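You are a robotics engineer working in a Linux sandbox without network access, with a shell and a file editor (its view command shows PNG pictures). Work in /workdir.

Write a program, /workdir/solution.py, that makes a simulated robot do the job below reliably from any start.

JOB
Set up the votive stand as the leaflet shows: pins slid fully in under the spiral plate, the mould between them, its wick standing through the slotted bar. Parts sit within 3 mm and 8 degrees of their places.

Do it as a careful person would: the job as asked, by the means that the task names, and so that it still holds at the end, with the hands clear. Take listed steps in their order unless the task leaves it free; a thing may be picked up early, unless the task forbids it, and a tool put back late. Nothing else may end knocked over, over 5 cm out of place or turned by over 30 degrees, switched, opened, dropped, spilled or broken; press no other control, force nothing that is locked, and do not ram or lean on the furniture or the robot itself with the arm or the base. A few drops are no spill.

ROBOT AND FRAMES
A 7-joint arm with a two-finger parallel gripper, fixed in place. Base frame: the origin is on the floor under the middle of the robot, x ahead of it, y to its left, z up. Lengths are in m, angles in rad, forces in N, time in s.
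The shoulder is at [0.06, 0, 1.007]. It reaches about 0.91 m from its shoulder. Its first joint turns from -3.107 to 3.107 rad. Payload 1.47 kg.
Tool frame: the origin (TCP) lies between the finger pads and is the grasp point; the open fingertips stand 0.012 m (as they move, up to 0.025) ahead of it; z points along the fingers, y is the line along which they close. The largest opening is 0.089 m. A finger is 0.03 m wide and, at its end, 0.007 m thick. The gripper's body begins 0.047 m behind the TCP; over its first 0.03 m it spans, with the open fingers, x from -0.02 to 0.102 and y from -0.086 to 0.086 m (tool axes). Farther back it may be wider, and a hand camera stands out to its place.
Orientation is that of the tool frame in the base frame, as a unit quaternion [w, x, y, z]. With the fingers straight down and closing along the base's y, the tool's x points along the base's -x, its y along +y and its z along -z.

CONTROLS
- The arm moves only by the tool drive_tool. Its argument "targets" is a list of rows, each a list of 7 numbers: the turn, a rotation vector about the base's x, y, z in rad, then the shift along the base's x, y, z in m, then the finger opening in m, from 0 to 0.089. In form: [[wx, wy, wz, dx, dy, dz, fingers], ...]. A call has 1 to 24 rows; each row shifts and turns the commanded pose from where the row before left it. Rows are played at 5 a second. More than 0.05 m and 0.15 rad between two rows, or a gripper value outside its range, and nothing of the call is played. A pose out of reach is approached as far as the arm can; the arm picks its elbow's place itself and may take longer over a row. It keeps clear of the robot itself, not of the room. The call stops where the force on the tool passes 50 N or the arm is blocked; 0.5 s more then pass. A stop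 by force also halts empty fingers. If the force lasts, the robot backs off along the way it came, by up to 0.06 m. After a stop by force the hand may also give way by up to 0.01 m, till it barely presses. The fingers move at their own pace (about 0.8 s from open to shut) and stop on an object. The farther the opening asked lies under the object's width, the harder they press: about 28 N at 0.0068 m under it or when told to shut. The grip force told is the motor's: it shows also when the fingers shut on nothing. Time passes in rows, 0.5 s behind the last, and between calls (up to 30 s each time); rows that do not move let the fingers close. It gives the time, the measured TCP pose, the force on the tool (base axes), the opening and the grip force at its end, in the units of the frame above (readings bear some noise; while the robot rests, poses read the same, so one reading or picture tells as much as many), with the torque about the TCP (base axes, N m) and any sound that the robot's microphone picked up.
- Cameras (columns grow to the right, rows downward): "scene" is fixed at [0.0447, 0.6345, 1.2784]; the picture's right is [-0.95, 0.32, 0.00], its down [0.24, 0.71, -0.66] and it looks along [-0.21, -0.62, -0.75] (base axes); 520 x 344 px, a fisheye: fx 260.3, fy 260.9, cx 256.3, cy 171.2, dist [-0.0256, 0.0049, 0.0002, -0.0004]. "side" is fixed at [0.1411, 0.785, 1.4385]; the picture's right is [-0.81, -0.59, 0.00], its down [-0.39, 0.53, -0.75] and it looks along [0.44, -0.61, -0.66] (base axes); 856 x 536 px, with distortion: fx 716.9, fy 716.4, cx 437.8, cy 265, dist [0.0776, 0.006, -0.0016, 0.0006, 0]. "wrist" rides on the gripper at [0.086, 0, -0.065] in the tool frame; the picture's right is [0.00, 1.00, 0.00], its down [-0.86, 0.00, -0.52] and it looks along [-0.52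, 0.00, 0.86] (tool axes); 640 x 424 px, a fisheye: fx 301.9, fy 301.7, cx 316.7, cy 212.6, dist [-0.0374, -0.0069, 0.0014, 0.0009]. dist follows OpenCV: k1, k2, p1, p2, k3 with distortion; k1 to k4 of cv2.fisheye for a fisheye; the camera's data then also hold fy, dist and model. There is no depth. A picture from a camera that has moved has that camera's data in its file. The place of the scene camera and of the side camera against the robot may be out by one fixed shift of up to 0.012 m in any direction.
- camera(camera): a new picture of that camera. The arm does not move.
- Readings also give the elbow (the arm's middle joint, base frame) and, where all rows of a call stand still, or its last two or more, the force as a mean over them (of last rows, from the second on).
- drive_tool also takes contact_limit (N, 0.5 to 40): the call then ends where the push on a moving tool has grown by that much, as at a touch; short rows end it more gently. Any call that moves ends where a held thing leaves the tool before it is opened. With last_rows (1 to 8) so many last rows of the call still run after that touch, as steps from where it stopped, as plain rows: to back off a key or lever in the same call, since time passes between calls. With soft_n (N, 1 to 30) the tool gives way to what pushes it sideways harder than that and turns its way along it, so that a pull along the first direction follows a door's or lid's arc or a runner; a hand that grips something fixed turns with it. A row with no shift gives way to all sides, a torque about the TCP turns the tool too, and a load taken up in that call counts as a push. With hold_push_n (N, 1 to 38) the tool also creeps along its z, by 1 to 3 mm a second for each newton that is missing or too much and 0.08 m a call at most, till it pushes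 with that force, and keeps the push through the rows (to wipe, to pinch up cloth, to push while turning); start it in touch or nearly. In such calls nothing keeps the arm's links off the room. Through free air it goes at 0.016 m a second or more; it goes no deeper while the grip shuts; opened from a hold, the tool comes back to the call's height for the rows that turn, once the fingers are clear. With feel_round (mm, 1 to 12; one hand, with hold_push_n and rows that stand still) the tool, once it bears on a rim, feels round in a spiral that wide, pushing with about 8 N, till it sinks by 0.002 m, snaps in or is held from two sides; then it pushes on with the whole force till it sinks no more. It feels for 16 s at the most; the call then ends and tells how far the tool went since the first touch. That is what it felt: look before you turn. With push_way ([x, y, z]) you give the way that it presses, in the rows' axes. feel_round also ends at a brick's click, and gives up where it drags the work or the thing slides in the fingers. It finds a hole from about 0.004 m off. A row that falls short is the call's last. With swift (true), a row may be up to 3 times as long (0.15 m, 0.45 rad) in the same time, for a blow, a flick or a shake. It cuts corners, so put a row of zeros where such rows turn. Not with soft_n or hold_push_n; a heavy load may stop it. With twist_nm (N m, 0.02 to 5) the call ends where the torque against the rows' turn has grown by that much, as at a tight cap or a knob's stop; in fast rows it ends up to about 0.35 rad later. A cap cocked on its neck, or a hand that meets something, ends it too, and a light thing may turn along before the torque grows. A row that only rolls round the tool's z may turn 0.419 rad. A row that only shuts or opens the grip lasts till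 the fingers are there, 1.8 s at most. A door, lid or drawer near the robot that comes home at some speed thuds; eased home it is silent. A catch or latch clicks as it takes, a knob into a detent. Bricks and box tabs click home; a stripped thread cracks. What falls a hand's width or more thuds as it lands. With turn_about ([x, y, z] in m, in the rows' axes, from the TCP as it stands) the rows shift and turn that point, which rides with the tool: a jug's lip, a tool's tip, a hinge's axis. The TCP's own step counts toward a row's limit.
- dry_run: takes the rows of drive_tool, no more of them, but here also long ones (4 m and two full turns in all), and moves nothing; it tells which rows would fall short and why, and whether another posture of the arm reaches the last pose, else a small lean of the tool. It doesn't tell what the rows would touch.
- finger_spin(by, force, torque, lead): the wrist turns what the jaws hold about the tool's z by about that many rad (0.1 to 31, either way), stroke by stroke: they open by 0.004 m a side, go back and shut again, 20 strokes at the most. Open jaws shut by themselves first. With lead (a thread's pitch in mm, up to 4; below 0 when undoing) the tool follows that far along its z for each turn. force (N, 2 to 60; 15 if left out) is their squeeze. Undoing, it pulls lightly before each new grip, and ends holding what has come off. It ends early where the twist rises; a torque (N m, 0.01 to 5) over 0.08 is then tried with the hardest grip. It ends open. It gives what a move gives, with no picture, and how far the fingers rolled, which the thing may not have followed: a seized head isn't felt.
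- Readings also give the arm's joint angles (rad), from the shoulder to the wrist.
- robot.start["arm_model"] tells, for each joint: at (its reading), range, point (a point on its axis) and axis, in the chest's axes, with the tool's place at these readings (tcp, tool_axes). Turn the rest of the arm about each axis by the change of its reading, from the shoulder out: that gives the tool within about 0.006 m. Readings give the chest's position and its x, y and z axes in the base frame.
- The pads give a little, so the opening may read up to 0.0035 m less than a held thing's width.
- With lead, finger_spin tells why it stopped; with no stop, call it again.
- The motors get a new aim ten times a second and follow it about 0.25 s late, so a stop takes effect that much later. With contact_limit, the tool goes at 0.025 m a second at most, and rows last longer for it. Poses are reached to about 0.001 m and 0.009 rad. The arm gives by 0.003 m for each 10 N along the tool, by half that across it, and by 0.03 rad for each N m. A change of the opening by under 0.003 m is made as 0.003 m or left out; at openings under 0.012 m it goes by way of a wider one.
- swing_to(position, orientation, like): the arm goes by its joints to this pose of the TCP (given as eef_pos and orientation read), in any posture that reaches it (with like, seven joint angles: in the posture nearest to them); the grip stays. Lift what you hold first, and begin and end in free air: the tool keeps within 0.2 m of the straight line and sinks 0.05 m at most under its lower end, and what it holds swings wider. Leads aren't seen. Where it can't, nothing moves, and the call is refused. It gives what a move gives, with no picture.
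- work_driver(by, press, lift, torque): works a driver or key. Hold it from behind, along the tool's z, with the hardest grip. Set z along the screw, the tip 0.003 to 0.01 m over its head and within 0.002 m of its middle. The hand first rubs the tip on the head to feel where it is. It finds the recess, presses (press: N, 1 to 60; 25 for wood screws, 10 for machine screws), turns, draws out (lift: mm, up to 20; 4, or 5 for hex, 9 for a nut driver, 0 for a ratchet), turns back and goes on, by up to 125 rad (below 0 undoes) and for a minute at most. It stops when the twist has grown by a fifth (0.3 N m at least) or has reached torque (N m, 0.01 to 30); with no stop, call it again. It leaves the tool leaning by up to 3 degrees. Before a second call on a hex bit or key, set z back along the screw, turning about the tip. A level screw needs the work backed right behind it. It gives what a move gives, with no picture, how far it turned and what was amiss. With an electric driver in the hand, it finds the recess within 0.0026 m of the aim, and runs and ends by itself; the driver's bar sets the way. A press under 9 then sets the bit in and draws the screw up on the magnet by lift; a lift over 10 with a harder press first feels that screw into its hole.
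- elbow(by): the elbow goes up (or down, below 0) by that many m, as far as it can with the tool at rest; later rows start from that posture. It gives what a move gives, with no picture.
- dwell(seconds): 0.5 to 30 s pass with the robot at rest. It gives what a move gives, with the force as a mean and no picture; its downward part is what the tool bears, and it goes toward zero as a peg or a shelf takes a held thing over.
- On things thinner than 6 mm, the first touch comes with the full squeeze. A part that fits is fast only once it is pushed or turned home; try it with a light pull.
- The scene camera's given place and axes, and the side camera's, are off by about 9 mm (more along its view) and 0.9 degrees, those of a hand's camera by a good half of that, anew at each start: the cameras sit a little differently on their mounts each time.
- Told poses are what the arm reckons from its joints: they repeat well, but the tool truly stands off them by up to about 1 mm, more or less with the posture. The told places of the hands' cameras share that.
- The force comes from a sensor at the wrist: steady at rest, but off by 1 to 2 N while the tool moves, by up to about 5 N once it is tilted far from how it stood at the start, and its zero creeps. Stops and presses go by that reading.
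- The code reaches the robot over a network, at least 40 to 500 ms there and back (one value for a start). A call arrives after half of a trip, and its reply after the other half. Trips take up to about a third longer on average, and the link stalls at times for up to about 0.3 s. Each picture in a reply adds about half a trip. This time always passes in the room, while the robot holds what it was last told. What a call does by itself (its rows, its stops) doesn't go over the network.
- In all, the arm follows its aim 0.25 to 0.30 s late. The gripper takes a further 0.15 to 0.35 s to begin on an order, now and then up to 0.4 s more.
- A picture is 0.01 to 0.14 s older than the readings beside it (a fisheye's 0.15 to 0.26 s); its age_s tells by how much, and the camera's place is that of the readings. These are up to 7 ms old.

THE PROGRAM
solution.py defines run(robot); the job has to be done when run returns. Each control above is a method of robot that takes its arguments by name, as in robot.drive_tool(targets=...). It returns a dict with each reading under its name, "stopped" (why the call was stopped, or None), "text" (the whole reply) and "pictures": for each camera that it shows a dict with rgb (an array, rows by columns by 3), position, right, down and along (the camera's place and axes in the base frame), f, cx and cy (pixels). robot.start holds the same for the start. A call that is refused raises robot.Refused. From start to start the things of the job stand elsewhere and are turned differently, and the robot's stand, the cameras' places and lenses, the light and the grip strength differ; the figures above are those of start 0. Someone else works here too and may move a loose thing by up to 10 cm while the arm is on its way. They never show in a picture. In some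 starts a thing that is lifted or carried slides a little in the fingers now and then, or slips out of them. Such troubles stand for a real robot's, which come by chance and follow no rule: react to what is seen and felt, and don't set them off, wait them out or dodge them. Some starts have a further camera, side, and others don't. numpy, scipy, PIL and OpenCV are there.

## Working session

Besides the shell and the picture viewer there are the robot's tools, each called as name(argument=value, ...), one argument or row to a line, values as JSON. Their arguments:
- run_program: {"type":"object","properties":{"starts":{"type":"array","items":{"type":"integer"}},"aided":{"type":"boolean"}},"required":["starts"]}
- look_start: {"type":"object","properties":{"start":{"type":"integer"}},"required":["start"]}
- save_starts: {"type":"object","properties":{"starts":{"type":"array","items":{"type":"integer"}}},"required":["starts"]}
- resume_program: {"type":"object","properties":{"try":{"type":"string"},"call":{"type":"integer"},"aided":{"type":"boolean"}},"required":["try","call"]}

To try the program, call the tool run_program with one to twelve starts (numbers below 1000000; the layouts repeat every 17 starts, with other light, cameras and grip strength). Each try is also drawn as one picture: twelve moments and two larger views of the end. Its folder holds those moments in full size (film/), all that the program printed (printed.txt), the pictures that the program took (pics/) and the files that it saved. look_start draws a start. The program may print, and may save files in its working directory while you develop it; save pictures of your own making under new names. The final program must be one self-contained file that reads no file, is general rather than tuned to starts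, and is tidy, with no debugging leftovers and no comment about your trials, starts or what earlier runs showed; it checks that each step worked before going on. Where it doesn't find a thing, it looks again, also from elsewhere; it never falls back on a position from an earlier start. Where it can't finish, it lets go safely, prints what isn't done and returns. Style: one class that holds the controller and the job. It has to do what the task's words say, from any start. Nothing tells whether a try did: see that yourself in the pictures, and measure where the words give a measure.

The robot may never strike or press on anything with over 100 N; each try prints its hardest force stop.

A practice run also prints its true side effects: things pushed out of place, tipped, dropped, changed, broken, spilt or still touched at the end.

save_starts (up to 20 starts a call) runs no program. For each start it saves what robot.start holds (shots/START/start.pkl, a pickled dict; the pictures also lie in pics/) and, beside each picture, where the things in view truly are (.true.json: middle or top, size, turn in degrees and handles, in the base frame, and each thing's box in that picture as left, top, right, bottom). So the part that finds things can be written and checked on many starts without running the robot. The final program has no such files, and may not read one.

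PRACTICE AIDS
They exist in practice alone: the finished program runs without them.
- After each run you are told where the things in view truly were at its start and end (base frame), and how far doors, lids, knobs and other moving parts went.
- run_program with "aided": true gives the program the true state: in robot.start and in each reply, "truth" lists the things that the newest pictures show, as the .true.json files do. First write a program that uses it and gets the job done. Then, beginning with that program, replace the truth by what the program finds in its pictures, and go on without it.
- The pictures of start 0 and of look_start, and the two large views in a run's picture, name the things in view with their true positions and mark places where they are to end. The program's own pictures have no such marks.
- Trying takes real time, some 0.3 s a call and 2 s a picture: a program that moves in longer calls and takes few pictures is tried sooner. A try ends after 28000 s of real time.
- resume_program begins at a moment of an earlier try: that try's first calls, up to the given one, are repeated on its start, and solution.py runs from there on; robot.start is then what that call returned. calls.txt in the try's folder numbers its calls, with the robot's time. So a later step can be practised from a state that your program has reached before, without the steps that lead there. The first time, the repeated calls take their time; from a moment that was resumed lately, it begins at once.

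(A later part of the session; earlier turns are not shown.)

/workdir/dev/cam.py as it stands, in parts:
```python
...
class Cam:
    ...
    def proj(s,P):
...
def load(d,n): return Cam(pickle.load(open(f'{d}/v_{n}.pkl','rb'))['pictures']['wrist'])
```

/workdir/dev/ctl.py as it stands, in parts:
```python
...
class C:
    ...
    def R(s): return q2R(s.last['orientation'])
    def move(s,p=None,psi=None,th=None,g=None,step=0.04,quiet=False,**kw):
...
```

View /tmp/a.png

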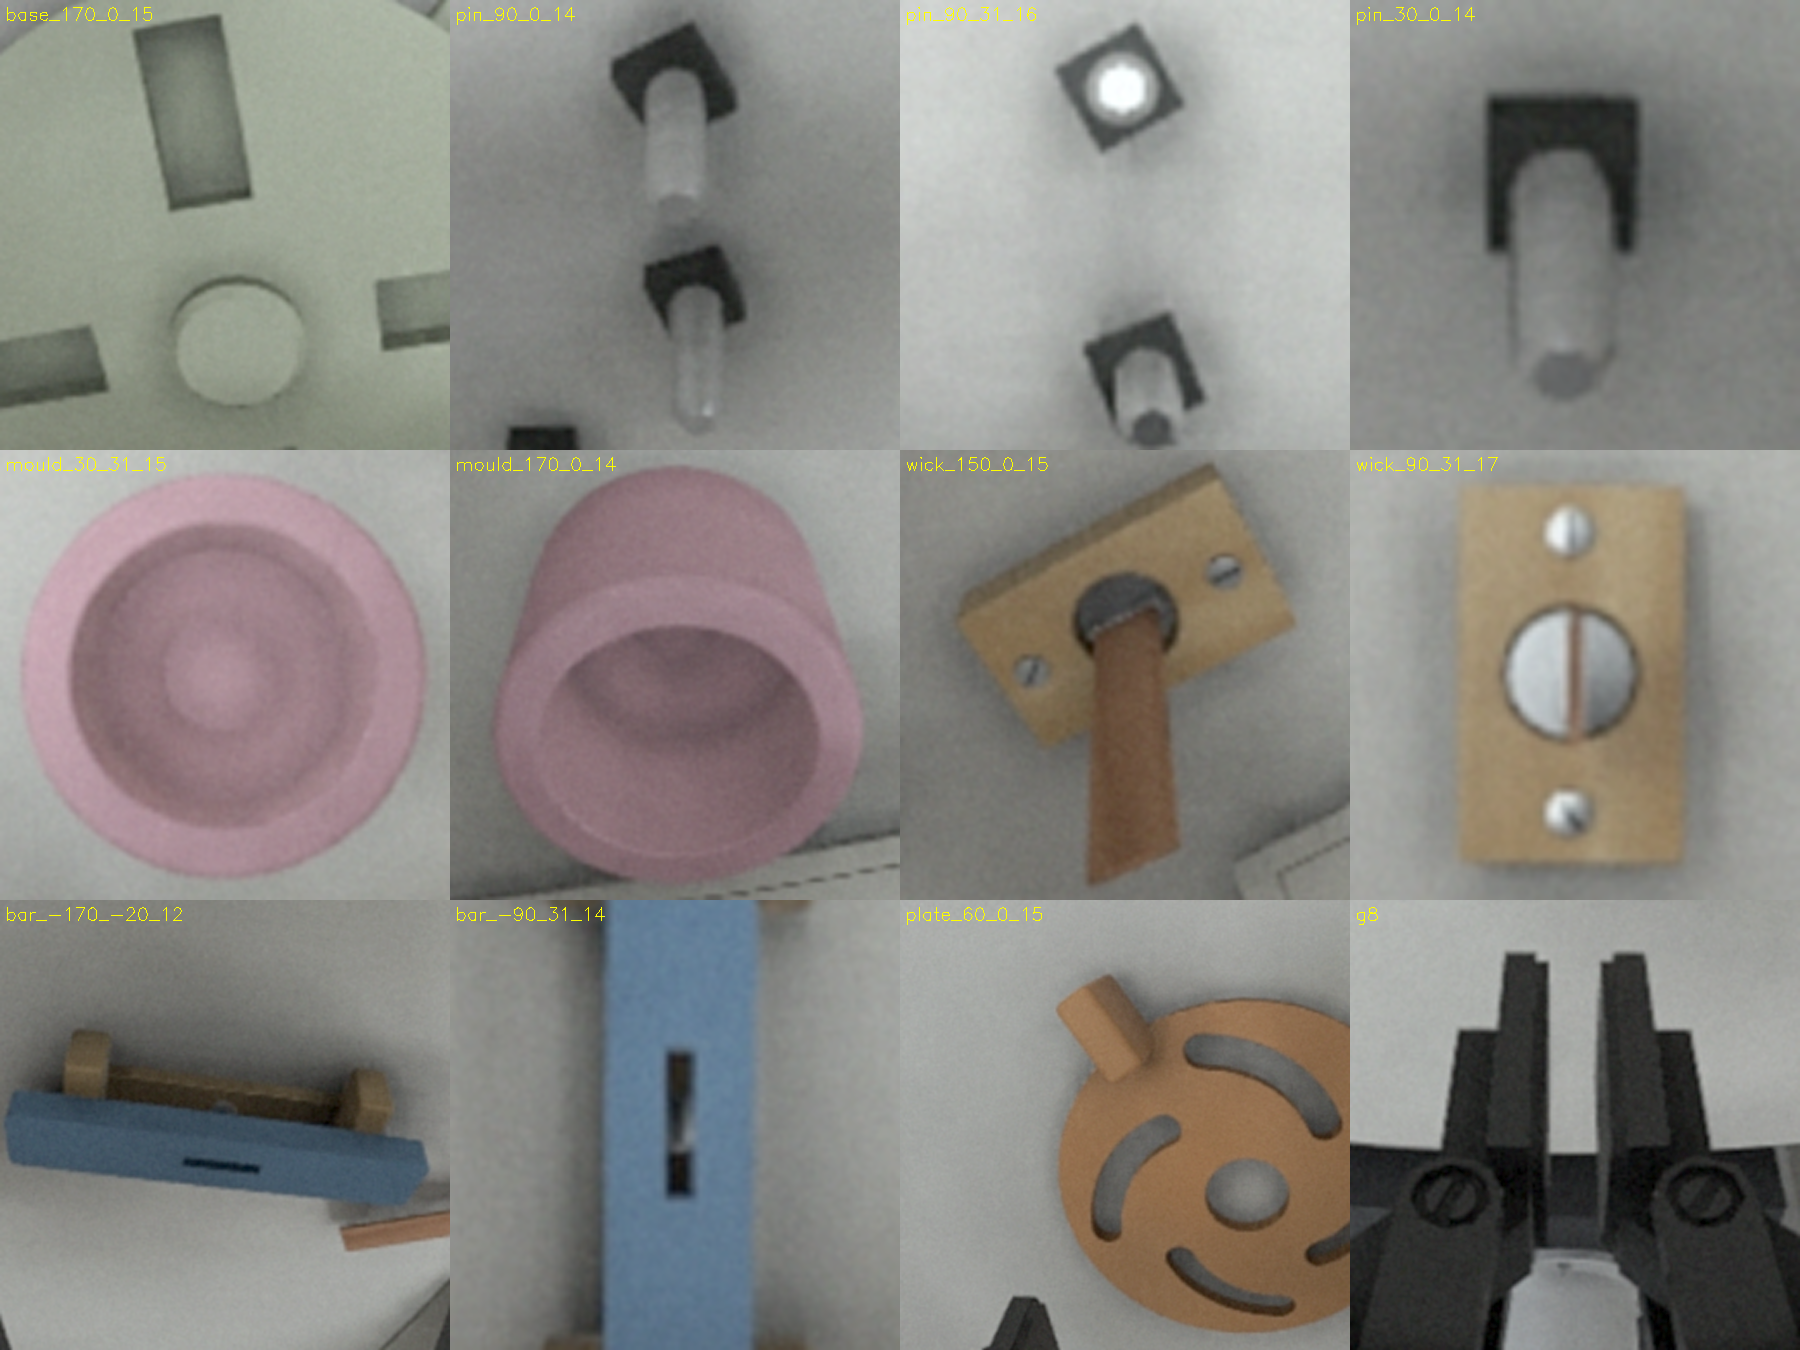

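```bash
cd /workdir; cat > dev/fit0.py <<'EOF'
import sys; sys.path.insert(0,'/workdir/dev')
from cam import *
from scipy.optimize import least_squares
import copy,glob,os
def corr(c,x):
    d=copy.copy(c); d.pos=c.pos+c.R@x[:3]; d.R=c.R@Rot.from_rotvec(x[3:6]).as_matrix()
    if len(x)>6: d.f=c.f*(1+x[6])
    return d
def Rz(a): return Rot.from_rotvec([0,0,a]).as_matrix()
def seg(a,b,n,m=0.08):
    a=np.array(a,float);b=np.array(b,float);t=np.linspace(m,1-m,n)[:,None]; return a+(b-a)*t,np.tile((b-a)/np.linalg.norm(b-a),(n,1))
def circ(r,z,n,c=(0,0),a0=0,a1=2*np.pi):
    a=np.linspace(a0,a1,n,endpoint=False); return np.c_[c[0]+r*np.cos(a),c[1]+r*np.sin(a),np.full(n,z)],np.c_[-np.sin(a),np.cos(a),0*a]
def rect(x0,x1,y0,y1,z,nx,ny):
    return cat([seg([x0,y0,z],[x1,y0,z],nx),seg([x1,y0,z],[x1,y1,z],ny,.2),seg([x1,y1,z],[x0,y1,z],nx),seg([x0,y1,z],[x0,y0,z],ny,.2)])
def cat(l): return np.vstack([a[0] for a in l]),np.vstack([a[1] for a in l])
def measure(F,c,P,T,L,sign=None):
    u=c.proj(P); t=c.proj(P+1e-4*T)-u; t/=np.linalg.norm(t,axis=1)[:,None]; n=np.c_[-t[:,1],t[:,0]]
    s=np.arange(-L-1,L+1.01,0.5)
    pr=0
    for k in (-1,0,1):
        q=(u[:,None]+s[None,:,None]*n[:,None]+k*t[:,None]).astype(np.float32)
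        pr=pr+cv2.remap(F,q[...,0],q[...,1],cv2.INTER_CUBIC)/3
    g=pr[:,2:]-pr[:,:-2]; s=s[1:-1]
    g=np.abs(g) if sign is None else g*np.reshape(sign,(-1,1))
    i=np.argmax((g*np.exp(-0.5*(s/L)**2))[:,1:-1],1)+1; r=np.arange(len(u))
    a,b,cc=g[r,i-1],g[r,i],g[r,i+1]
    ok=(b>=a)&(b>=cc)&(b>0)
    d=s[i]+0.5*np.clip(0.5*(a-cc)/np.minimum(a-2*b+cc,-1e-6),-1,1)
    ok&=(np.hypot(u[:,0]-317,u[:,1]-212)<300)&(u[:,1]>6)&(u[:,1]<400)
    return u+d[:,None]*n,n,np.where(ok,b,0)
def fingers(c):
    m=(cv2.GaussianBlur(c.rgb,(0,0),2).max(2)<55).astype(np.uint8); m[:255]=0
    return cv2.dilate(m,np.ones((15,15)))
def fit(cams,feat,model,x0,free,Ls,thr=3,pv=False,verbose=True):
    """model(params dict,cam)-> P,T,sign,vis ; params incl. he0..he6"""
    x=dict(x0); Fs=[feat(c) for c in cams]; Ms=[fingers(c) for c in cams]
    def camof(x,i):
        c=corr(cams[i],np.array([x.get(f'he{k}',0) for k in range(7)]))
        if pv: c.pos=c.pos+np.array([x.get(f'v{i}_{k}',0) for k in range(3)])
        return c
    free=list(free)+([f'v{i}_{k}' for i in range(len(cams)) for k in range(3)] if pv else [])
    for k in free: x.setdefault(k,0.)
    for L in Ls:
        obs=[]
        for i in range(len(cams)):
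            c=camof(x,i); P,T,sg,vis=model(x,c); q,n,w=measure(Fs[i],c,P,T,L,sg)
            qi=np.clip(q.round().astype(int),0,[639,423]); ok=(w>thr)&vis&(Ms[i][qi[:,1],qi[:,0]]==0)
            obs.append((q,n,ok))
        def res(v,split=False):
            y={**x,**dict(zip(free,v))}; out=[]
            for i,(q,n,ok) in enumerate(obs):
                c=camof(y,i); out.append((((c.proj(model(y,c)[0])-q)*n).sum(1))[ok])
            if split: return out
            return np.concatenate(out+[np.array([y[k]/0.0005 for k in free if k[0]=='v' and k[1].isdigit()])])
        r=least_squares(res,[x[k] for k in free],loss='cauchy',f_scale=max(0.3,L/5),x_scale=0.001,max_nfev=15)
        x.update(zip(free,r.x))
    rs=res(r.x,True)
    if verbose:
        print('med',[f'{np.median(np.abs(a)):.2f}/{len(a)}' for a in rs])
        print({k:round(float(x[k])*1000,2) for k in free})
    return x,[camof(x,i) for i in range(len(cams))],obs
def draw(cams,model,x,obs,out,cols=3,S=600):
    ims=[]
    for c,(q,n,ok) in zip(cams,obs):
        P,T,sg,vis=model(x,c); u=c.proj(P); lo=u.min(0);hi=u.max(0); m=(lo+hi)/2; h=(hi-lo).max()/2+8; k=S/2/h
        A=np.array([[k,0,S/2-k*m[0]],[0,k,S/2-k*m[1]]])
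        im=cv2.warpAffine(np.ascontiguousarray(c.rgb[...,::-1]),A,(S,S),flags=cv2.INTER_CUBIC)
        for a,o,v in zip(u,ok,vis):
            if v: cv2.circle(im,tuple(((a*k+A[:,2])*16).astype(int).tolist()),20,(0,0,255) if o else (255,0,0),-1,cv2.LINE_AA,4)
        ims.append(im)
    while len(ims)%cols: ims.append(ims[0]*0)
    cv2.imwrite(out,np.vstack([np.hstack(ims[i:i+cols]) for i in range(0,len(ims),cols)]))
def views(d,pre): 
    ns=sorted(os.path.basename(f)[2:-4] for f in glob.glob(f'{d}/v_{pre}*.pkl')); print(ns); return [load(d,n) for n in ns]
def gray(c): return cv2.GaussianBlur(c.rgb.astype(np.float32).mean(2),(0,0),0.6)
def wb(c):
    im=c.rgb.astype(np.float32); px=im[60:260,120:520].reshape(-1,3); px=px[px.sum(1)>np.median(px.sum(1))]
    w=np.median(px/px.mean(1)[:,None],0); return cv2.GaussianBlur(im/w.astype(np.float32),(0,0),0.6)
def base(x,c):
    l=[]
    for k in range(4):
        P,T=rect(x['r0'],x['r1'],-x['w']/2,x['w']/2,0,14,6); l.append((P@Rz(k*np.pi/2).T,T@Rz(k*np.pi/2).T))
    n=sum(len(a[0]) for a in l)
    l.append(circ(x['rh'],x['zh'],30))
    P,T=cat(l); R=Rz(x['yaw']); P=P@R.T+[x['x'],x['y'],x['z']]; T=T@R.T
    return P,T,np.r_[np.ones(n),-np.ones(len(P)-n)],np.ones(len(P),bool)
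HE=[f'he{k}' for k in range(6)]
if __name__=='__main__':
    cams=views('/workdir/runs/003_start14','base')
    x=dict(x=0.6,y=0.15,z=0.73,yaw=0,r0=0.025,r1=0.056,w=0.014,rh=0.011,zh=0.004)
    x,cs,obs=fit(cams,gray,base,x,['x','y','z','yaw']+HE,[12,8,5])
    x,cs,obs=fit(cams,gray,base,x,list(x),[4,2,2])
    x,cs,obs=fit(cams,gray,base,x,list(x),[2,2],pv=True)
    pickle.dump(x,open('/tmp/he14.pkl','wb'))
    x,cs,obs=fit(cams,gray,base,x,[k for k in x if k[0]!='v']+['he6'],[2,2],pv=True)
    draw(cs[:6],base,x,obs,'/tmp/a.png')
EOF
time python3 dev/fit0.py
```

```text
['base_-120_0_19', 'base_-60_0_19', 'base_-90_31_21', 'base_0_0_18', 'base_0_31_15', 'base_0_31_22', 'base_120_0_18', 'base_170_0_15', 'base_170_31_17', 'base_60_0_18', 'base_90_31_17']
med ['0.70/68', '0.27/55', '0.32/58', '0.35/44', '0.59/30', '0.21/60', '0.30/68', '1.00/54', '0.45/58', '0.60/52', '0.49/49']
{'x': 599.23, 'y': 150.23, 'z': 728.96, 'yaw': -13.84, 'he0': -2.0, 'he1': 3.85, 'he2': -4.98, 'he3': 13.98, 'he4': 7.64, 'he5': 9.23}
med ['0.28/47', '0.12/50', '0.19/49', '0.23/42', '0.49/25', '0.22/50', '0.15/57', '0.16/29', '0.32/47', '0.23/43', '0.38/40']
{'x': 598.85, 'y': 150.3, 'z': 728.93, 'yaw': -5.31, 'r0': 22.58, 'r1': 55.07, 'w': 13.61, 'rh': 13.01, 'zh': 0.34, 'he0': -2.08, 'he1': 0.93, 'he2': -0.91, 'he3': -0.69, 'he4': 8.04, 'he5': -0.13}
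med ['0.11/51', '0.16/46', '0.17/45', '0.14/37', '0.17/27', '0.14/50', '0.09/65', '0.19/47', '0.20/46', '0.10/40', '0.30/39']
{'x': 598.78, 'y': 150.32, 'z': 728.63, 'yaw': -4.44, 'r0': 22.43, 'r1': 55.51, 'w': 13.72, 'rh': 13.12, 'zh': 0.76, 'he0': -2.31, 'he1': -0.27, 'he2': -2.35, 'he3': -6.52, 'he4': 9.03, 'he5': -1.07, 'v0_0': 0.05, 'v0_1': 0.11, 'v0_2': 0.1, 'v1_0': 0.01, 'v1_1': -0.04, 'v1_2': -0.03, 'v2_0': 0.03, 'v2_1': -0.02, 'v2_2': -0.04, 'v3_0': -0.41, 'v3_1': 0.02, 'v3_2': 0.08, 'v4_0': -0.04, 'v4_1': -0.3, 'v4_2': 0.01, 'v5_0': 0.15, 'v5_1': -0.02, 'v5_2': 0.01, 'v6_0': -0.01, 'v6_1': 0.1, 'v6_2': -0.0, 'v7_0': 1.29, 'v7_1': 0.04, 'v7_2': 0.01, 'v8_0': -0.05, 'v8_1': -0.05, 'v8_2': 0.0, 'v9_0': 0.08, 'v9_1': 0.13, 'v9_2': -0.05, 'v10_0': -0.16, 'v10_1': -0.25, 'v10_2': -0.06}
med ['0.09/50', '0.13/47', '0.17/47', '0.13/39', '0.16/26', '0.18/55', '0.09/64', '0.11/43', '0.19/45', '0.11/41', '0.32/48']
{'x': 598.77, 'y': 150.3, 'z': 728.52, 'yaw': -3.02, 'r0': 23.52, 'r1': 58.04, 'w': 14.35, 'rh': 13.64, 'zh': 0.54, 'he0': -2.56, 'he1': -0.25, 'he2': -3.86, 'he3': -6.25, 'he4': 10.07, 'he5': -2.4, 'he6': -34.03, 'v0_0': 0.1, 'v0_1': 0.05, 'v0_2': 0.09, 'v1_0': -0.0, 'v1_1': -0.04, 'v1_2': -0.1, 'v2_0': -0.02, 'v2_1': 0.04, 'v2_2': -0.05, 'v3_0': -0.15, 'v3_1': 0.01, 'v3_2': 0.09, 'v4_0': 0.02, 'v4_1': -0.39, 'v4_2': 0.03, 'v5_0': 0.11, 'v5_1': -0.03, 'v5_2': 0.03, 'v6_0': -0.02, 'v6_1': 0.07, 'v6_2': 0.03, 'v7_0': 1.43, 'v7_1': 0.07, 'v7_2': -0.0, 'v8_0': -0.05, 'v8_1': -0.12, 'v8_2': -0.02, 'v9_0': 0.08, 'v9_1': 0.13, 'v9_2': -0.03, 'v10_0': -0.15, 'v10_1': -0.39, 'v10_2': -0.06}
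real	0m15.006s
user	0m17.546s
sys	0m0.253s
```

View /tmp/a.png

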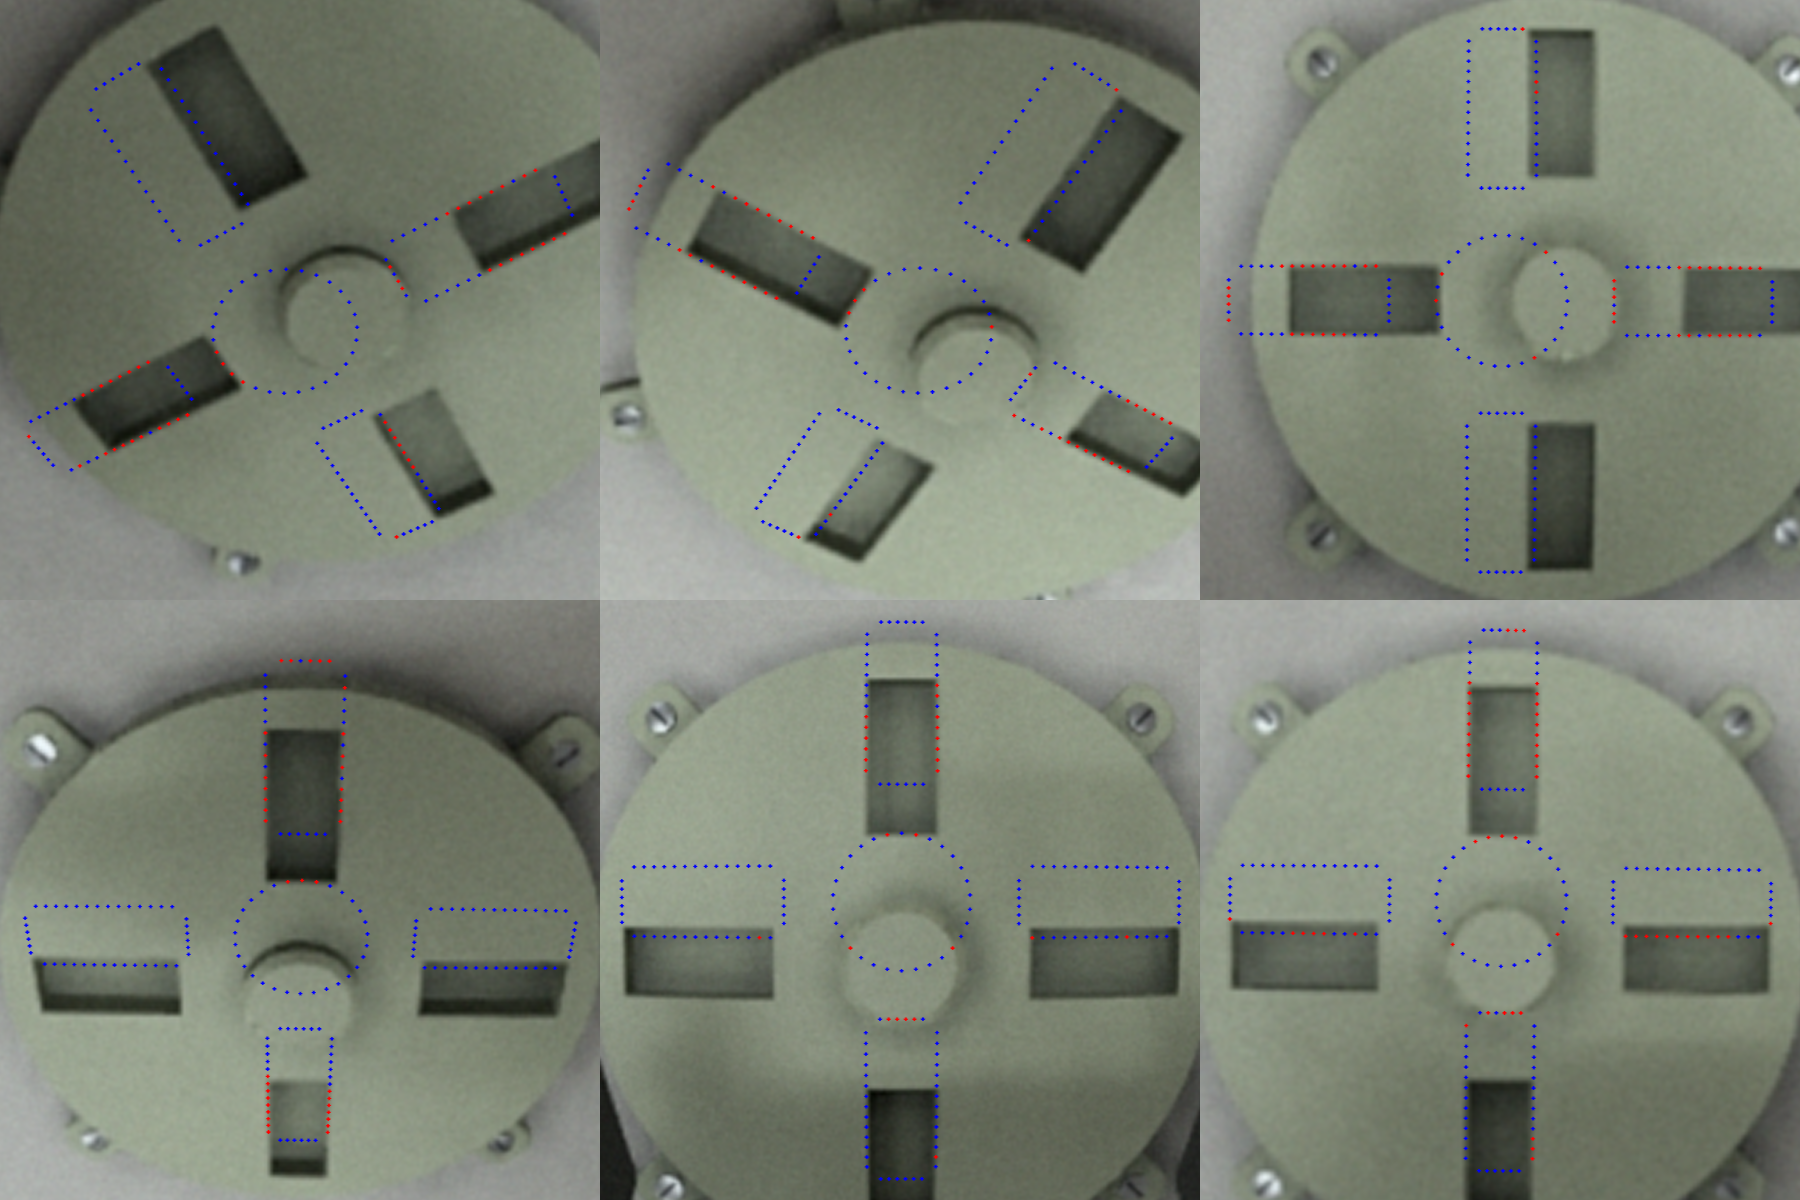

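```bash
cd /workdir; sed -i 's/x=dict(x=0.6,y=0.15/x=dict(x=0.587,y=0.15/' dev/fit0.py; time python3 dev/fit0.py
```

```text
['base_-120_0_19', 'base_-60_0_19', 'base_-90_31_21', 'base_0_0_18', 'base_0_31_15', 'base_0_31_22', 'base_120_0_18', 'base_170_0_15', 'base_170_31_17', 'base_60_0_18', 'base_90_31_17']
med ['0.32/161', '0.13/179', '0.25/166', '0.19/164', '0.18/141', '0.14/150', '0.14/168', '0.16/160', '0.19/184', '0.22/157', '0.26/182']
{'x': 586.75, 'y': 150.46, 'z': 728.82, 'yaw': -5.0, 'he0': -1.78, 'he1': -0.73, 'he2': -5.11, 'he3': -8.99, 'he4': 5.86, 'he5': -0.43}
med ['0.33/142', '0.11/156', '0.16/134', '0.14/135', '0.16/137', '0.14/137', '0.09/147', '0.12/135', '0.16/162', '0.14/131', '0.21/168']
{'x': 586.77, 'y': 150.42, 'z': 728.88, 'yaw': -2.97, 'r0': 24.92, 'r1': 55.9, 'w': 13.93, 'rh': 10.5, 'zh': 1.25, 'he0': -1.91, 'he1': -0.75, 'he2': -4.69, 'he3': -9.18, 'he4': 6.46, 'he5': -2.22}
med ['0.09/149', '0.11/159', '0.17/148', '0.12/135', '0.11/136', '0.14/132', '0.08/152', '0.11/139', '0.13/162', '0.07/144', '0.18/165']
{'x': 586.82, 'y': 150.43, 'z': 729.0, 'yaw': -4.97, 'r0': 24.87, 'r1': 55.81, 'w': 13.89, 'rh': 10.47, 'zh': 1.16, 'he0': -1.75, 'he1': -0.27, 'he2': -4.51, 'he3': -6.74, 'he4': 5.68, 'he5': -0.41, 'v0_0': -0.05, 'v0_1': 0.15, 'v0_2': 0.4, 'v1_0': -0.0, 'v1_1': 0.03, 'v1_2': 0.01, 'v2_0': 0.12, 'v2_1': 0.05, 'v2_2': 0.04, 'v3_0': -0.02, 'v3_1': 0.07, 'v3_2': -0.01, 'v4_0': 0.14, 'v4_1': -0.1, 'v4_2': -0.28, 'v5_0': -0.01, 'v5_1': -0.07, 'v5_2': -0.07, 'v6_0': 0.06, 'v6_1': 0.04, 'v6_2': 0.04, 'v7_0': -0.09, 'v7_1': -0.07, 'v7_2': 0.04, 'v8_0': -0.12, 'v8_1': -0.02, 'v8_2': -0.01, 'v9_0': 0.09, 'v9_1': 0.04, 'v9_2': -0.04, 'v10_0': -0.09, 'v10_1': -0.13, 'v10_2': 0.02}
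med ['0.09/148', '0.11/166', '0.15/145', '0.12/134', '0.11/135', '0.14/135', '0.07/150', '0.11/140', '0.13/162', '0.07/143', '0.18/168']
{'x': 586.86, 'y': 150.42, 'z': 729.0, 'yaw': -4.03, 'r0': 24.79, 'r1': 55.62, 'w': 13.85, 'rh': 10.43, 'zh': 1.15, 'he0': -1.8, 'he1': -0.21, 'he2': -4.6, 'he3': -6.41, 'he4': 5.96, 'he5': -1.37, 'he6': 3.87, 'v0_0': -0.06, 'v0_1': 0.13, 'v0_2': 0.47, 'v1_0': 0.01, 'v1_1': 0.03, 'v1_2': 0.06, 'v2_0': 0.11, 'v2_1': 0.06, 'v2_2': 0.02, 'v3_0': -0.02, 'v3_1': 0.08, 'v3_2': -0.02, 'v4_0': 0.15, 'v4_1': -0.11, 'v4_2': -0.28, 'v5_0': -0.01, 'v5_1': -0.07, 'v5_2': -0.07, 'v6_0': 0.08, 'v6_1': 0.03, 'v6_2': 0.02, 'v7_0': -0.09, 'v7_1': -0.06, 'v7_2': 0.03, 'v8_0': -0.12, 'v8_1': -0.02, 'v8_2': 0.01, 'v9_0': 0.08, 'v9_1': 0.04, 'v9_2': -0.05, 'v10_0': -0.1, 'v10_1': -0.14, 'v10_2': 0.01}
real	0m8.814s
user	0m12.585s
sys	0m0.156s
```

```bash
cd /workdir; cat > /tmp/t.py <<'EOF'
import sys; sys.path.insert(0,'/workdir/dev')
from fit0 import *
D='/workdir/runs/003_start14'
he=pickle.load(open('/tmp/he14.pkl','rb')); H={k:he[k] for k in HE}
def facing(P,T,c):
    N=np.cross(T,[0,0,1.]); return ((c.pos-P)*N).sum(1)>0
def place(x,P,T):
    R=Rz(x['yaw']); return P@R.T+[x['x'],x['y'],x['z']],T@R.T
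def orange(c):
    im=wb(c); return im[...,0]-im[...,2]
def plate(x,c):
    l=[circ(x['R'],0,80,a0=0.0,a1=2*np.pi-0.6)]
    P,T=circ(x['rh'],0,24); l.append((P,-T))
    for k in range(4):
        t=np.linspace(0,1,14); a=x['a0']+(x['a1']-x['a0'])*t+k*np.pi/2; r=x['r0']+(x['r1']-x['r0'])*t+x['q']*t*(1-t)*4
        C=np.c_[r*np.cos(a),r*np.sin(a),0*a]; Tn=np.gradient(C,axis=0,edge_order=2); Tn/=np.linalg.norm(Tn,axis=1)[:,None]; N=np.cross(Tn,[0,0,1.])
        l+=[(C+N*x['w']/2,-Tn),(C-N*x['w']/2,Tn)]
        b=np.linspace(0.4,np.pi-0.4,6)[:,None]
        for Ce,Te,Ne in((C[-1],Tn[-1],N[-1]),(C[0],-Tn[0],-N[0])):
            dr=Ne*np.cos(b)+Te*np.sin(b); l.append((Ce+dr*x['w']/2,np.cross(dr,[0,0,1.])))
    P,T=place(x,*cat(l)); f=facing(P,T,c); P[:,2]+=np.where(f,0,x['h'])
    return P,T,-np.ones(len(P)),np.ones(len(P),bool)
cams=views(D,'plate')
x=dict(H,x=0.4386,y=-0.042,z=0.72,yaw=np.radians(108),R=0.058,rh=0.012,h=0.004,a0=np.radians(0),a1=np.radians(60),r0=0.032,r1=0.047,q=0,w=0.010)
x,cs,obs=fit(cams,orange,plate,x,['x','y','a0','a1','r0','r1'],[14,10,6])
x,cs,obs=fit(cams,orange,plate,x,[k for k in x if k[:2]!='he' and k!='yaw'],[4,2,2],pv=False)
print(np.degrees([x['a0'],x['a1']]))
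def tab(x,c):
    P,T=place(x,*rect(x['t0'],x['t1'],-x['w']/2,x['w']/2,0,12,5)); f=facing(P,T,c); P[:,2]+=np.where(f,x['b'],x['h'])
    return P,T,-np.ones(len(P)),(np.hypot(P[:,0]-x['x'],P[:,1]-x['y'])>0.062)
y=dict(H,x=x['x'],y=x['y'],z=0.72,yaw=np.radians(92.5),t0=0.052,t1=0.076,w=0.009,h=0.026,b=0.0)
y,cs2,obs2=fit(cams,orange,tab,y,['yaw','t1','w','h','b'],[6,4,2,2]); print(np.degrees(y['yaw']))
draw(cs[:6],plate,x,obs,'/tmp/a.png',S=450)
draw(cs2[:6],tab,y,obs2,'/tmp/b.png',S=450)
cv2.imwrite('/tmp/a.png',np.vstack([cv2.imread('/tmp/a.png'),cv2.imread('/tmp/b.png')[:450]]))
print('pin')
def pin(x,c):
    w=x['w']/2
    P,T=place(x,*cat([seg([-w,-w,0],[w,-w,0],8,.15),seg([w,-w,0],[w,w,0],8,.15),seg([w,w,0],[-w,w,0],8,.15),seg([-w,w,0],[-w,-w,0],8,.15)])); f=facing(P,T,c); P[:,2]+=np.where(f,0,x['h'])
    d=c.pos-[x['x'],x['y'],0.72]; a=np.arctan2(d[1],d[0]); e=np.array([np.cos(a),np.sin(a),0]); s=np.array([-e[1],e[0],0])
    q=P-[x['x'],x['y'],0]; vis=(q@e>0)|(np.abs(q@s)>0.005)
    Pc,Tc=circ(x['r'],0.72+x['h'],10,(x['x'],x['y']),a-1.2,a+1.45)
    return np.vstack([P,Pc]),np.vstack([T,Tc]),np.r_[np.ones(32),-np.ones(10)],np.r_[vis,np.ones(10,bool)]
cams=views(D,'pin')
x=dict(H,x=0.461,y=0.308,z=0.72,yaw=np.radians(-60),w=0.013,h=0.004,r=0.004)
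x,cs,obs=fit(cams,gray,pin,x,['x','y','yaw'],[5,3])
x,cs,obs=fit(cams,gray,pin,x,['x','y','yaw','w','h','r','z'],[2,2]); print(np.degrees(x['yaw']))
print('mould')
def pink(c):
    im=wb(c); return im[...,0]-im[...,1]
def mould(x,c):
    P,T=place(x,*circ(x['R'],x['h'],60)); return P,T,-np.ones(60),~facing(P,T,c)
def mould2(x,c):
    P,T=place(x,*circ(x['R'],x['h'],60)); return P,T,None,np.ones(60,bool)
cams=views(D,'mould')
x=dict(H,x=0.659,y=0.286,z=0.72,yaw=0,R=0.027,h=0.05)
x,cs,obs=fit(cams,pink,mould,x,['x','y','R','h'],[5,3,2],thr=2)
x['R']=0.021
x,cs,obs=fit(cams,gray,mould2,x,['x','y','R','h'],[3,2,2],thr=2)
print('bar')
def blue(c):
    im=wb(c); return im[...,2]-im[...,0]
def bar(x,c):
    P,T=place(x,*rect(-x['l']/2,x['l']/2,-x['w']/2,x['w']/2,0,30,6)); f=facing(P,T,c); P[:,2]+=np.where(f,0,x['h'])
    return P,T,-np.ones(len(P)),np.ones(len(P),bool)
def slot(x,c):
    P,T=place(x,*rect(-x['l']/2,x['l']/2,-x['w']/2,x['w']/2,0,10,2)); return P,T,np.ones(len(P)),np.ones(len(P),bool)
cams=views(D,'bar')
x=dict(H,x=0.672,y=-0.085,z=0.732,yaw=-np.pi/2,l=0.09,w=0.016,h=0.007)
x,cs,obs=fit(cams,blue,bar,x,['x','y','z','yaw','l','w','h'],[4,3,2],thr=2)
x.update(z=0.739,l=0.016,w=0.003)
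x,cs,obs=fit(cams,blue,slot,x,['x','y','z','yaw','l','w'],[3,2,2],thr=2)
EOF
time python3 /tmp/t.py
```

```text
['plate_-120_0_15', 'plate_-60_0_15', 'plate_0_0_15', 'plate_0_31_15', 'plate_120_0_15', 'plate_150_31_15', 'plate_60_0_15']
med ['0.96/194', '0.69/175', '0.57/183', '0.36/234', '0.88/183', '0.35/240', '0.82/198']
{'x': 438.51, 'y': -41.48, 'a0': 6.13, 'a1': 994.26, 'r0': 31.94, 'r1': 45.84}
med ['0.19/153', '0.15/132', '0.22/151', '0.23/159', '0.22/130', '0.12/173', '0.19/150']
{'x': 438.62, 'y': -41.5, 'z': 720.54, 'R': 57.36, 'rh': 12.55, 'h': 4.86, 'a0': 0.59, 'a1': 999.52, 'r0': 31.75, 'r1': 45.63, 'q': -0.1, 'w': 9.97}
[3.35320590e-02 5.72681547e+01]
med ['0.07/16', '0.28/14', '0.20/16', '0.57/12', '0.52/7', '0.12/13', '0.22/14']
{'yaw': 1615.57, 't1': 75.49, 'w': 9.46, 'h': 23.9, 'b': 1.01}
92.56516687260407
pin
['pin_-30_0_14', 'pin_150_0_14', 'pin_30_0_14', 'pin_90_0_14', 'pin_90_31_16']
med ['0.61/23', '1.19/22', '0.23/28', '0.59/26', '0.60/28']
{'x': 460.41, 'y': 308.08, 'yaw': -1056.7}
med ['0.16/29', '0.34/30', '0.05/31', '0.21/27', '0.16/28']
{'x': 460.62, 'y': 308.33, 'yaw': -1057.95, 'w': 12.73, 'h': 5.92, 'r': 4.04, 'z': 720.39}
-60.616071593443394
mould
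['mould_110_0_14', 'mould_170_0_14', 'mould_30_15_15', 'mould_30_31_15']
med ['0.15/32', '0.16/23', '0.13/32', '0.15/46']
{'x': 658.78, 'y': 285.73, 'R': 26.54, 'h': 48.47}
med ['0.21/49', '0.26/46', '0.20/48', '0.52/45']
{'x': 658.71, 'y': 285.77, 'R': 20.06, 'h': 49.51}
bar
['bar_-170_-20_12', 'bar_-170_0_12', 'bar_-90_0_12', 'bar_-90_31_14']
med ['0.17/51', '0.13/59', '0.13/40', '0.17/54']
{'x': 671.89, 'y': -84.61, 'z': 731.05, 'yaw': -1575.82, 'l': 89.58, 'w': 16.11, 'h': 6.89}
med ['0.13/20', '0.10/21', '0.13/17', '0.13/20']
{'x': 671.83, 'y': -84.65, 'z': 738.18, 'yaw': -1571.34, 'l': 15.68, 'w': 2.88}
real	0m3.518s
user	0m4.627s
sys	0m0.134s
```

View /tmp/a.png

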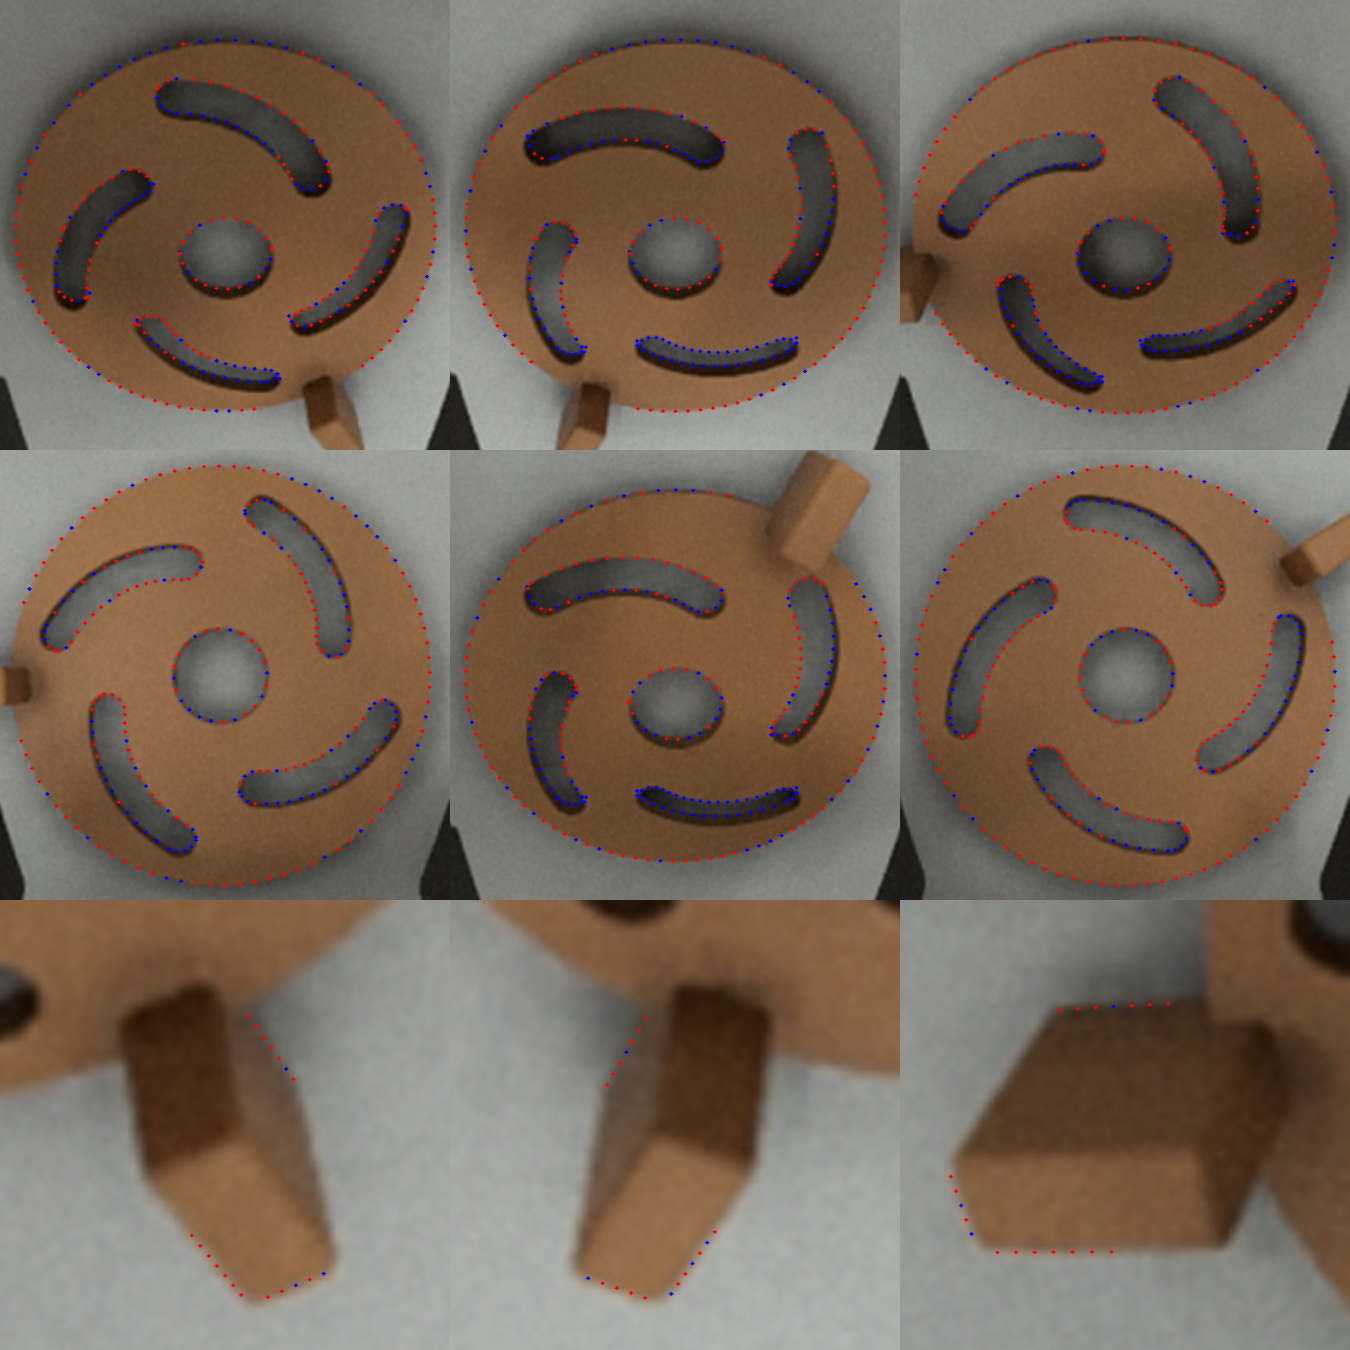

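```bash
cd /workdir; cat dev/ctl.py > solution.py; cat >> solution.py <<'EOF'
def run(robot):
    c=C(robot)
    c.move([0.52,0.10,0.90],90,0,0.02); c.move([0.52,0.10,0.78],10,0)
    p0=c.p; R0=c.R; cmd=np.zeros(6)
    def go(rows,**kw):
        nonlocal cmd
        c.last=robot.drive_tool(targets=[[*map(float,r),c.g] for r in rows],**kw); cmd=cmd+np.sum(rows,0)
        print('cmd',np.round(cmd[3:]*1e3,1),np.round(np.degrees(cmd[:3]),2),'got',np.round((c.p-p0)*1e3,1),np.round(np.degrees(Rot.from_matrix(c.R@R0.T).as_rotvec()),2),c.last['ft_force'],c.last['stopped'],c.last['time'])
    z=np.zeros(6)
    for i in range(2): go([z])
    for ax,st in [(3,0.0002),(4,0.0002),(5,0.0002),(0,0.002),(2,0.002)]:
        print('axis',ax)
        for sg in [1,1,1,1,-1,-1,-1,-1]:
            r=z.copy(); r[ax]=sg*st; go([r])
    print('big')
    for d in [0.005,-0.005,0.02,-0.02]:
        r=z.copy(); r[5]=d; go([r]); go([z,z])
    print('touch')
    r=z.copy(); r[5]=-0.02; go([r])
    r[5]=-0.001; go([r]*24,contact_limit=2.0); print(c.last['text'])
    go([z]*3)
    r[5]=0.002; go([r])
    r[5]=-0.0005; go([r]*10,contact_limit=1.0); go([z]*3)
    r[5]=0.002; go([r])
    r[5]=-0.002; go([r]*5,contact_limit=3.0); go([z]*3)
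    r[5]=0.03; go([r])
    r[5]=-0.002; go([r]*10,contact_limit=0.5); print(c.last['text'])
    r[5]=0.002; go([r]*10,contact_limit=1.0)
    r[5]=-0.002; go([r]*10,contact_limit=1.0)
    r[5]=0.04; go([r]*2)
EOF
```

```text
(no output)
```

run_program(
  starts=[14],
  aided=true,
)

```text
start 14: the program ran to its end; ended at 67 s after 66 calls; force stops 0; side effects: none; picture: runs/004_start14/film.png
truly, at the start (base frame, m): sliding pin middle [0.465, 0.269, 0.736], turned -68.0 degrees; sliding pin middle [0.406, 0.209, 0.736], turned -178.0 degrees; sliding pin middle [0.437, 0.225, 0.736], turned -176.0 degrees; sliding pin middle [0.461, 0.308, 0.736], turned -60.0 degrees; spiral plate middle [0.436, -0.034, 0.733], turned 108.0 degrees; votive mould middle [0.659, 0.286, 0.745], turned 82.0 degrees; short wooden wick middle [0.672, 0.025, 0.763], turned -90.0 degrees; slotted bar middle [0.672, -0.085, 0.735], turned -90.0 degrees; weight pin middle [0.532, 0.58, 0.754], turned 90.0 degrees
truly, at the end (base frame, m): sliding pin middle [0.465, 0.269, 0.736], turned -68.0 degrees; sliding pin middle [0.406, 0.209, 0.736], turned -178.0 degrees; sliding pin middle [0.437, 0.225, 0.736], turned -176.0 degrees; sliding pin middle [0.461, 0.308, 0.736], turned -60.0 degrees; spiral plate middle [0.436, -0.034, 0.733], turned 108.0 degrees; votive mould middle [0.659, 0.286, 0.745], turned 82.0 degrees; short wooden wick middle [0.672, 0.025, 0.763], turned -90.0 degrees; slotted bar middle [0.672, -0.085, 0.735], turned -90.0 degrees; votive stand leaflet middle [0.821, 0.229, 0.848], turned -87.0 degrees
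[3.665, -3.84]
chest position: [0.0, -0.0001, 1.0069]
chest axes: [[1.0, 0.0, 0.0], [0.0, 1.0, 0.0], [0.0, 0.0, 1.0]]
stopped in row 8: the force on the tool changed by as much as was asked; the commanded pose now lies on the row's line, as far along as the tool got
cmd [  0.   0. -44.] [0. 0. 0.] got [  0.8   0.1 -25. ] [ 0.01 -0.11  0.11] [0.2, -0.2, 0.8] None 51.5
cmd [  0.   0. -42.] [0. 0. 0.] got [  0.6   0.1 -22.7] [ 0.01 -0.11  0.11] [0.0, -0.5, 0.6] None 52.3
cmd [  0.   0. -47.] [0. 0. 0.] got [  0.6   0.  -25. ] [ 0.01 -0.11  0.11] [-0.3, -0.2, 0.5] stopped in row 7: the force on the tool changed by as much as was asked; the commanded pose now lies on the row's line, as far along as the tool got 54.2
cmd [  0.   0. -47.] [0. 0. 0.] got [  0.8   0.  -25. ] [ 0.01 -0.11  0.11] [-0.2, -0.4, 1.0] None 55.4
cmd [  0.   0. -45.] [0. 0. 0.] got [  0.8   0.3 -22.7] [ 0.01 -0.11  0.11] [0.1, -0.7, 1.2] None 56.2
cmd [  0.   0. -55.] [0. 0. 0.] got [  0.6  -0.1 -24.8] [ 0.01 -0.11  0.11] [0.1, -0.6, 0.8] stopped in row 3: the force on the tool changed by as much as was asked; the commanded pose now lies on the row's line, as far along as the tool got 57.4
cmd [  0.   0. -55.] [0. 0. 0.] got [  0.6  -0.1 -24.8] [ 0.01 -0.11  0.11] [0.0, -0.5, 0.3] None 58.6
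cmd [  0.   0. -25.] [0. 0. 0.] got [-0.2  0.3  5. ] [ 0.01 -0.11  0.11] [0.3, -0.3, 0.6] None 59.4
cmd [  0.   0. -45.] [0. 0. 0.] got [0.3 0.4 1.3] [ 0.01 -0.11  0.11] [-0.6, -0.5, 0.6] stopped in row 4: the force on the tool changed by as much as was asked; the commanded pose now lies on the row's line, as far along as the tool got 60.7
time: 60.7
eef_pos: [0.5199, 0.1014, 0.7813]
orientation: [0.0, 0.996, 0.088, 0.003]
ft_force: [-0.6, -0.5, 0.6]
ft_torque: [0.08, -0.09, 0.0]
grip_width: 0.02
gripper_force: 0.1
joint angles: [0.518, 0.326, -0.298, 2.241, 0.169, 0.59, -0.08]
elbow: [0.19, 0.0569, 1.2689]
joints allow a turn about the tool's z of: [3.665, -3.84]
chest position: [0.0, -0.0001, 1.0069]
chest axes: [[1.0, 0.0, 0.0], [0.0, 1.0, 0.0], [0.0, 0.0, 1.0]]
stopped in row 4: the force on the tool changed by as much as was asked; the commanded pose now lies on the row's line, as far along as the tool got
cmd [  0.   0. -25.] [0. 0. 0.] got [ 0.2  0.2 21.2] [ 0.01 -0.11  0.11] [-0.1, -0.8, 0.2] None 63.3
cmd [  0.   0. -45.] [0. 0. 0.] got [0.5 0.2 0.9] [ 0.01 -0.11  0.11] [-0.3, -0.2, 0.8] None 65.9
cmd [ 0.  0. 35.] [0. 0. 0.] got [ 0.2 -0.1 81.8] [ 0.01 -0.11  0.11] [-0.3, -0.3, 0.6] None 66.9
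```

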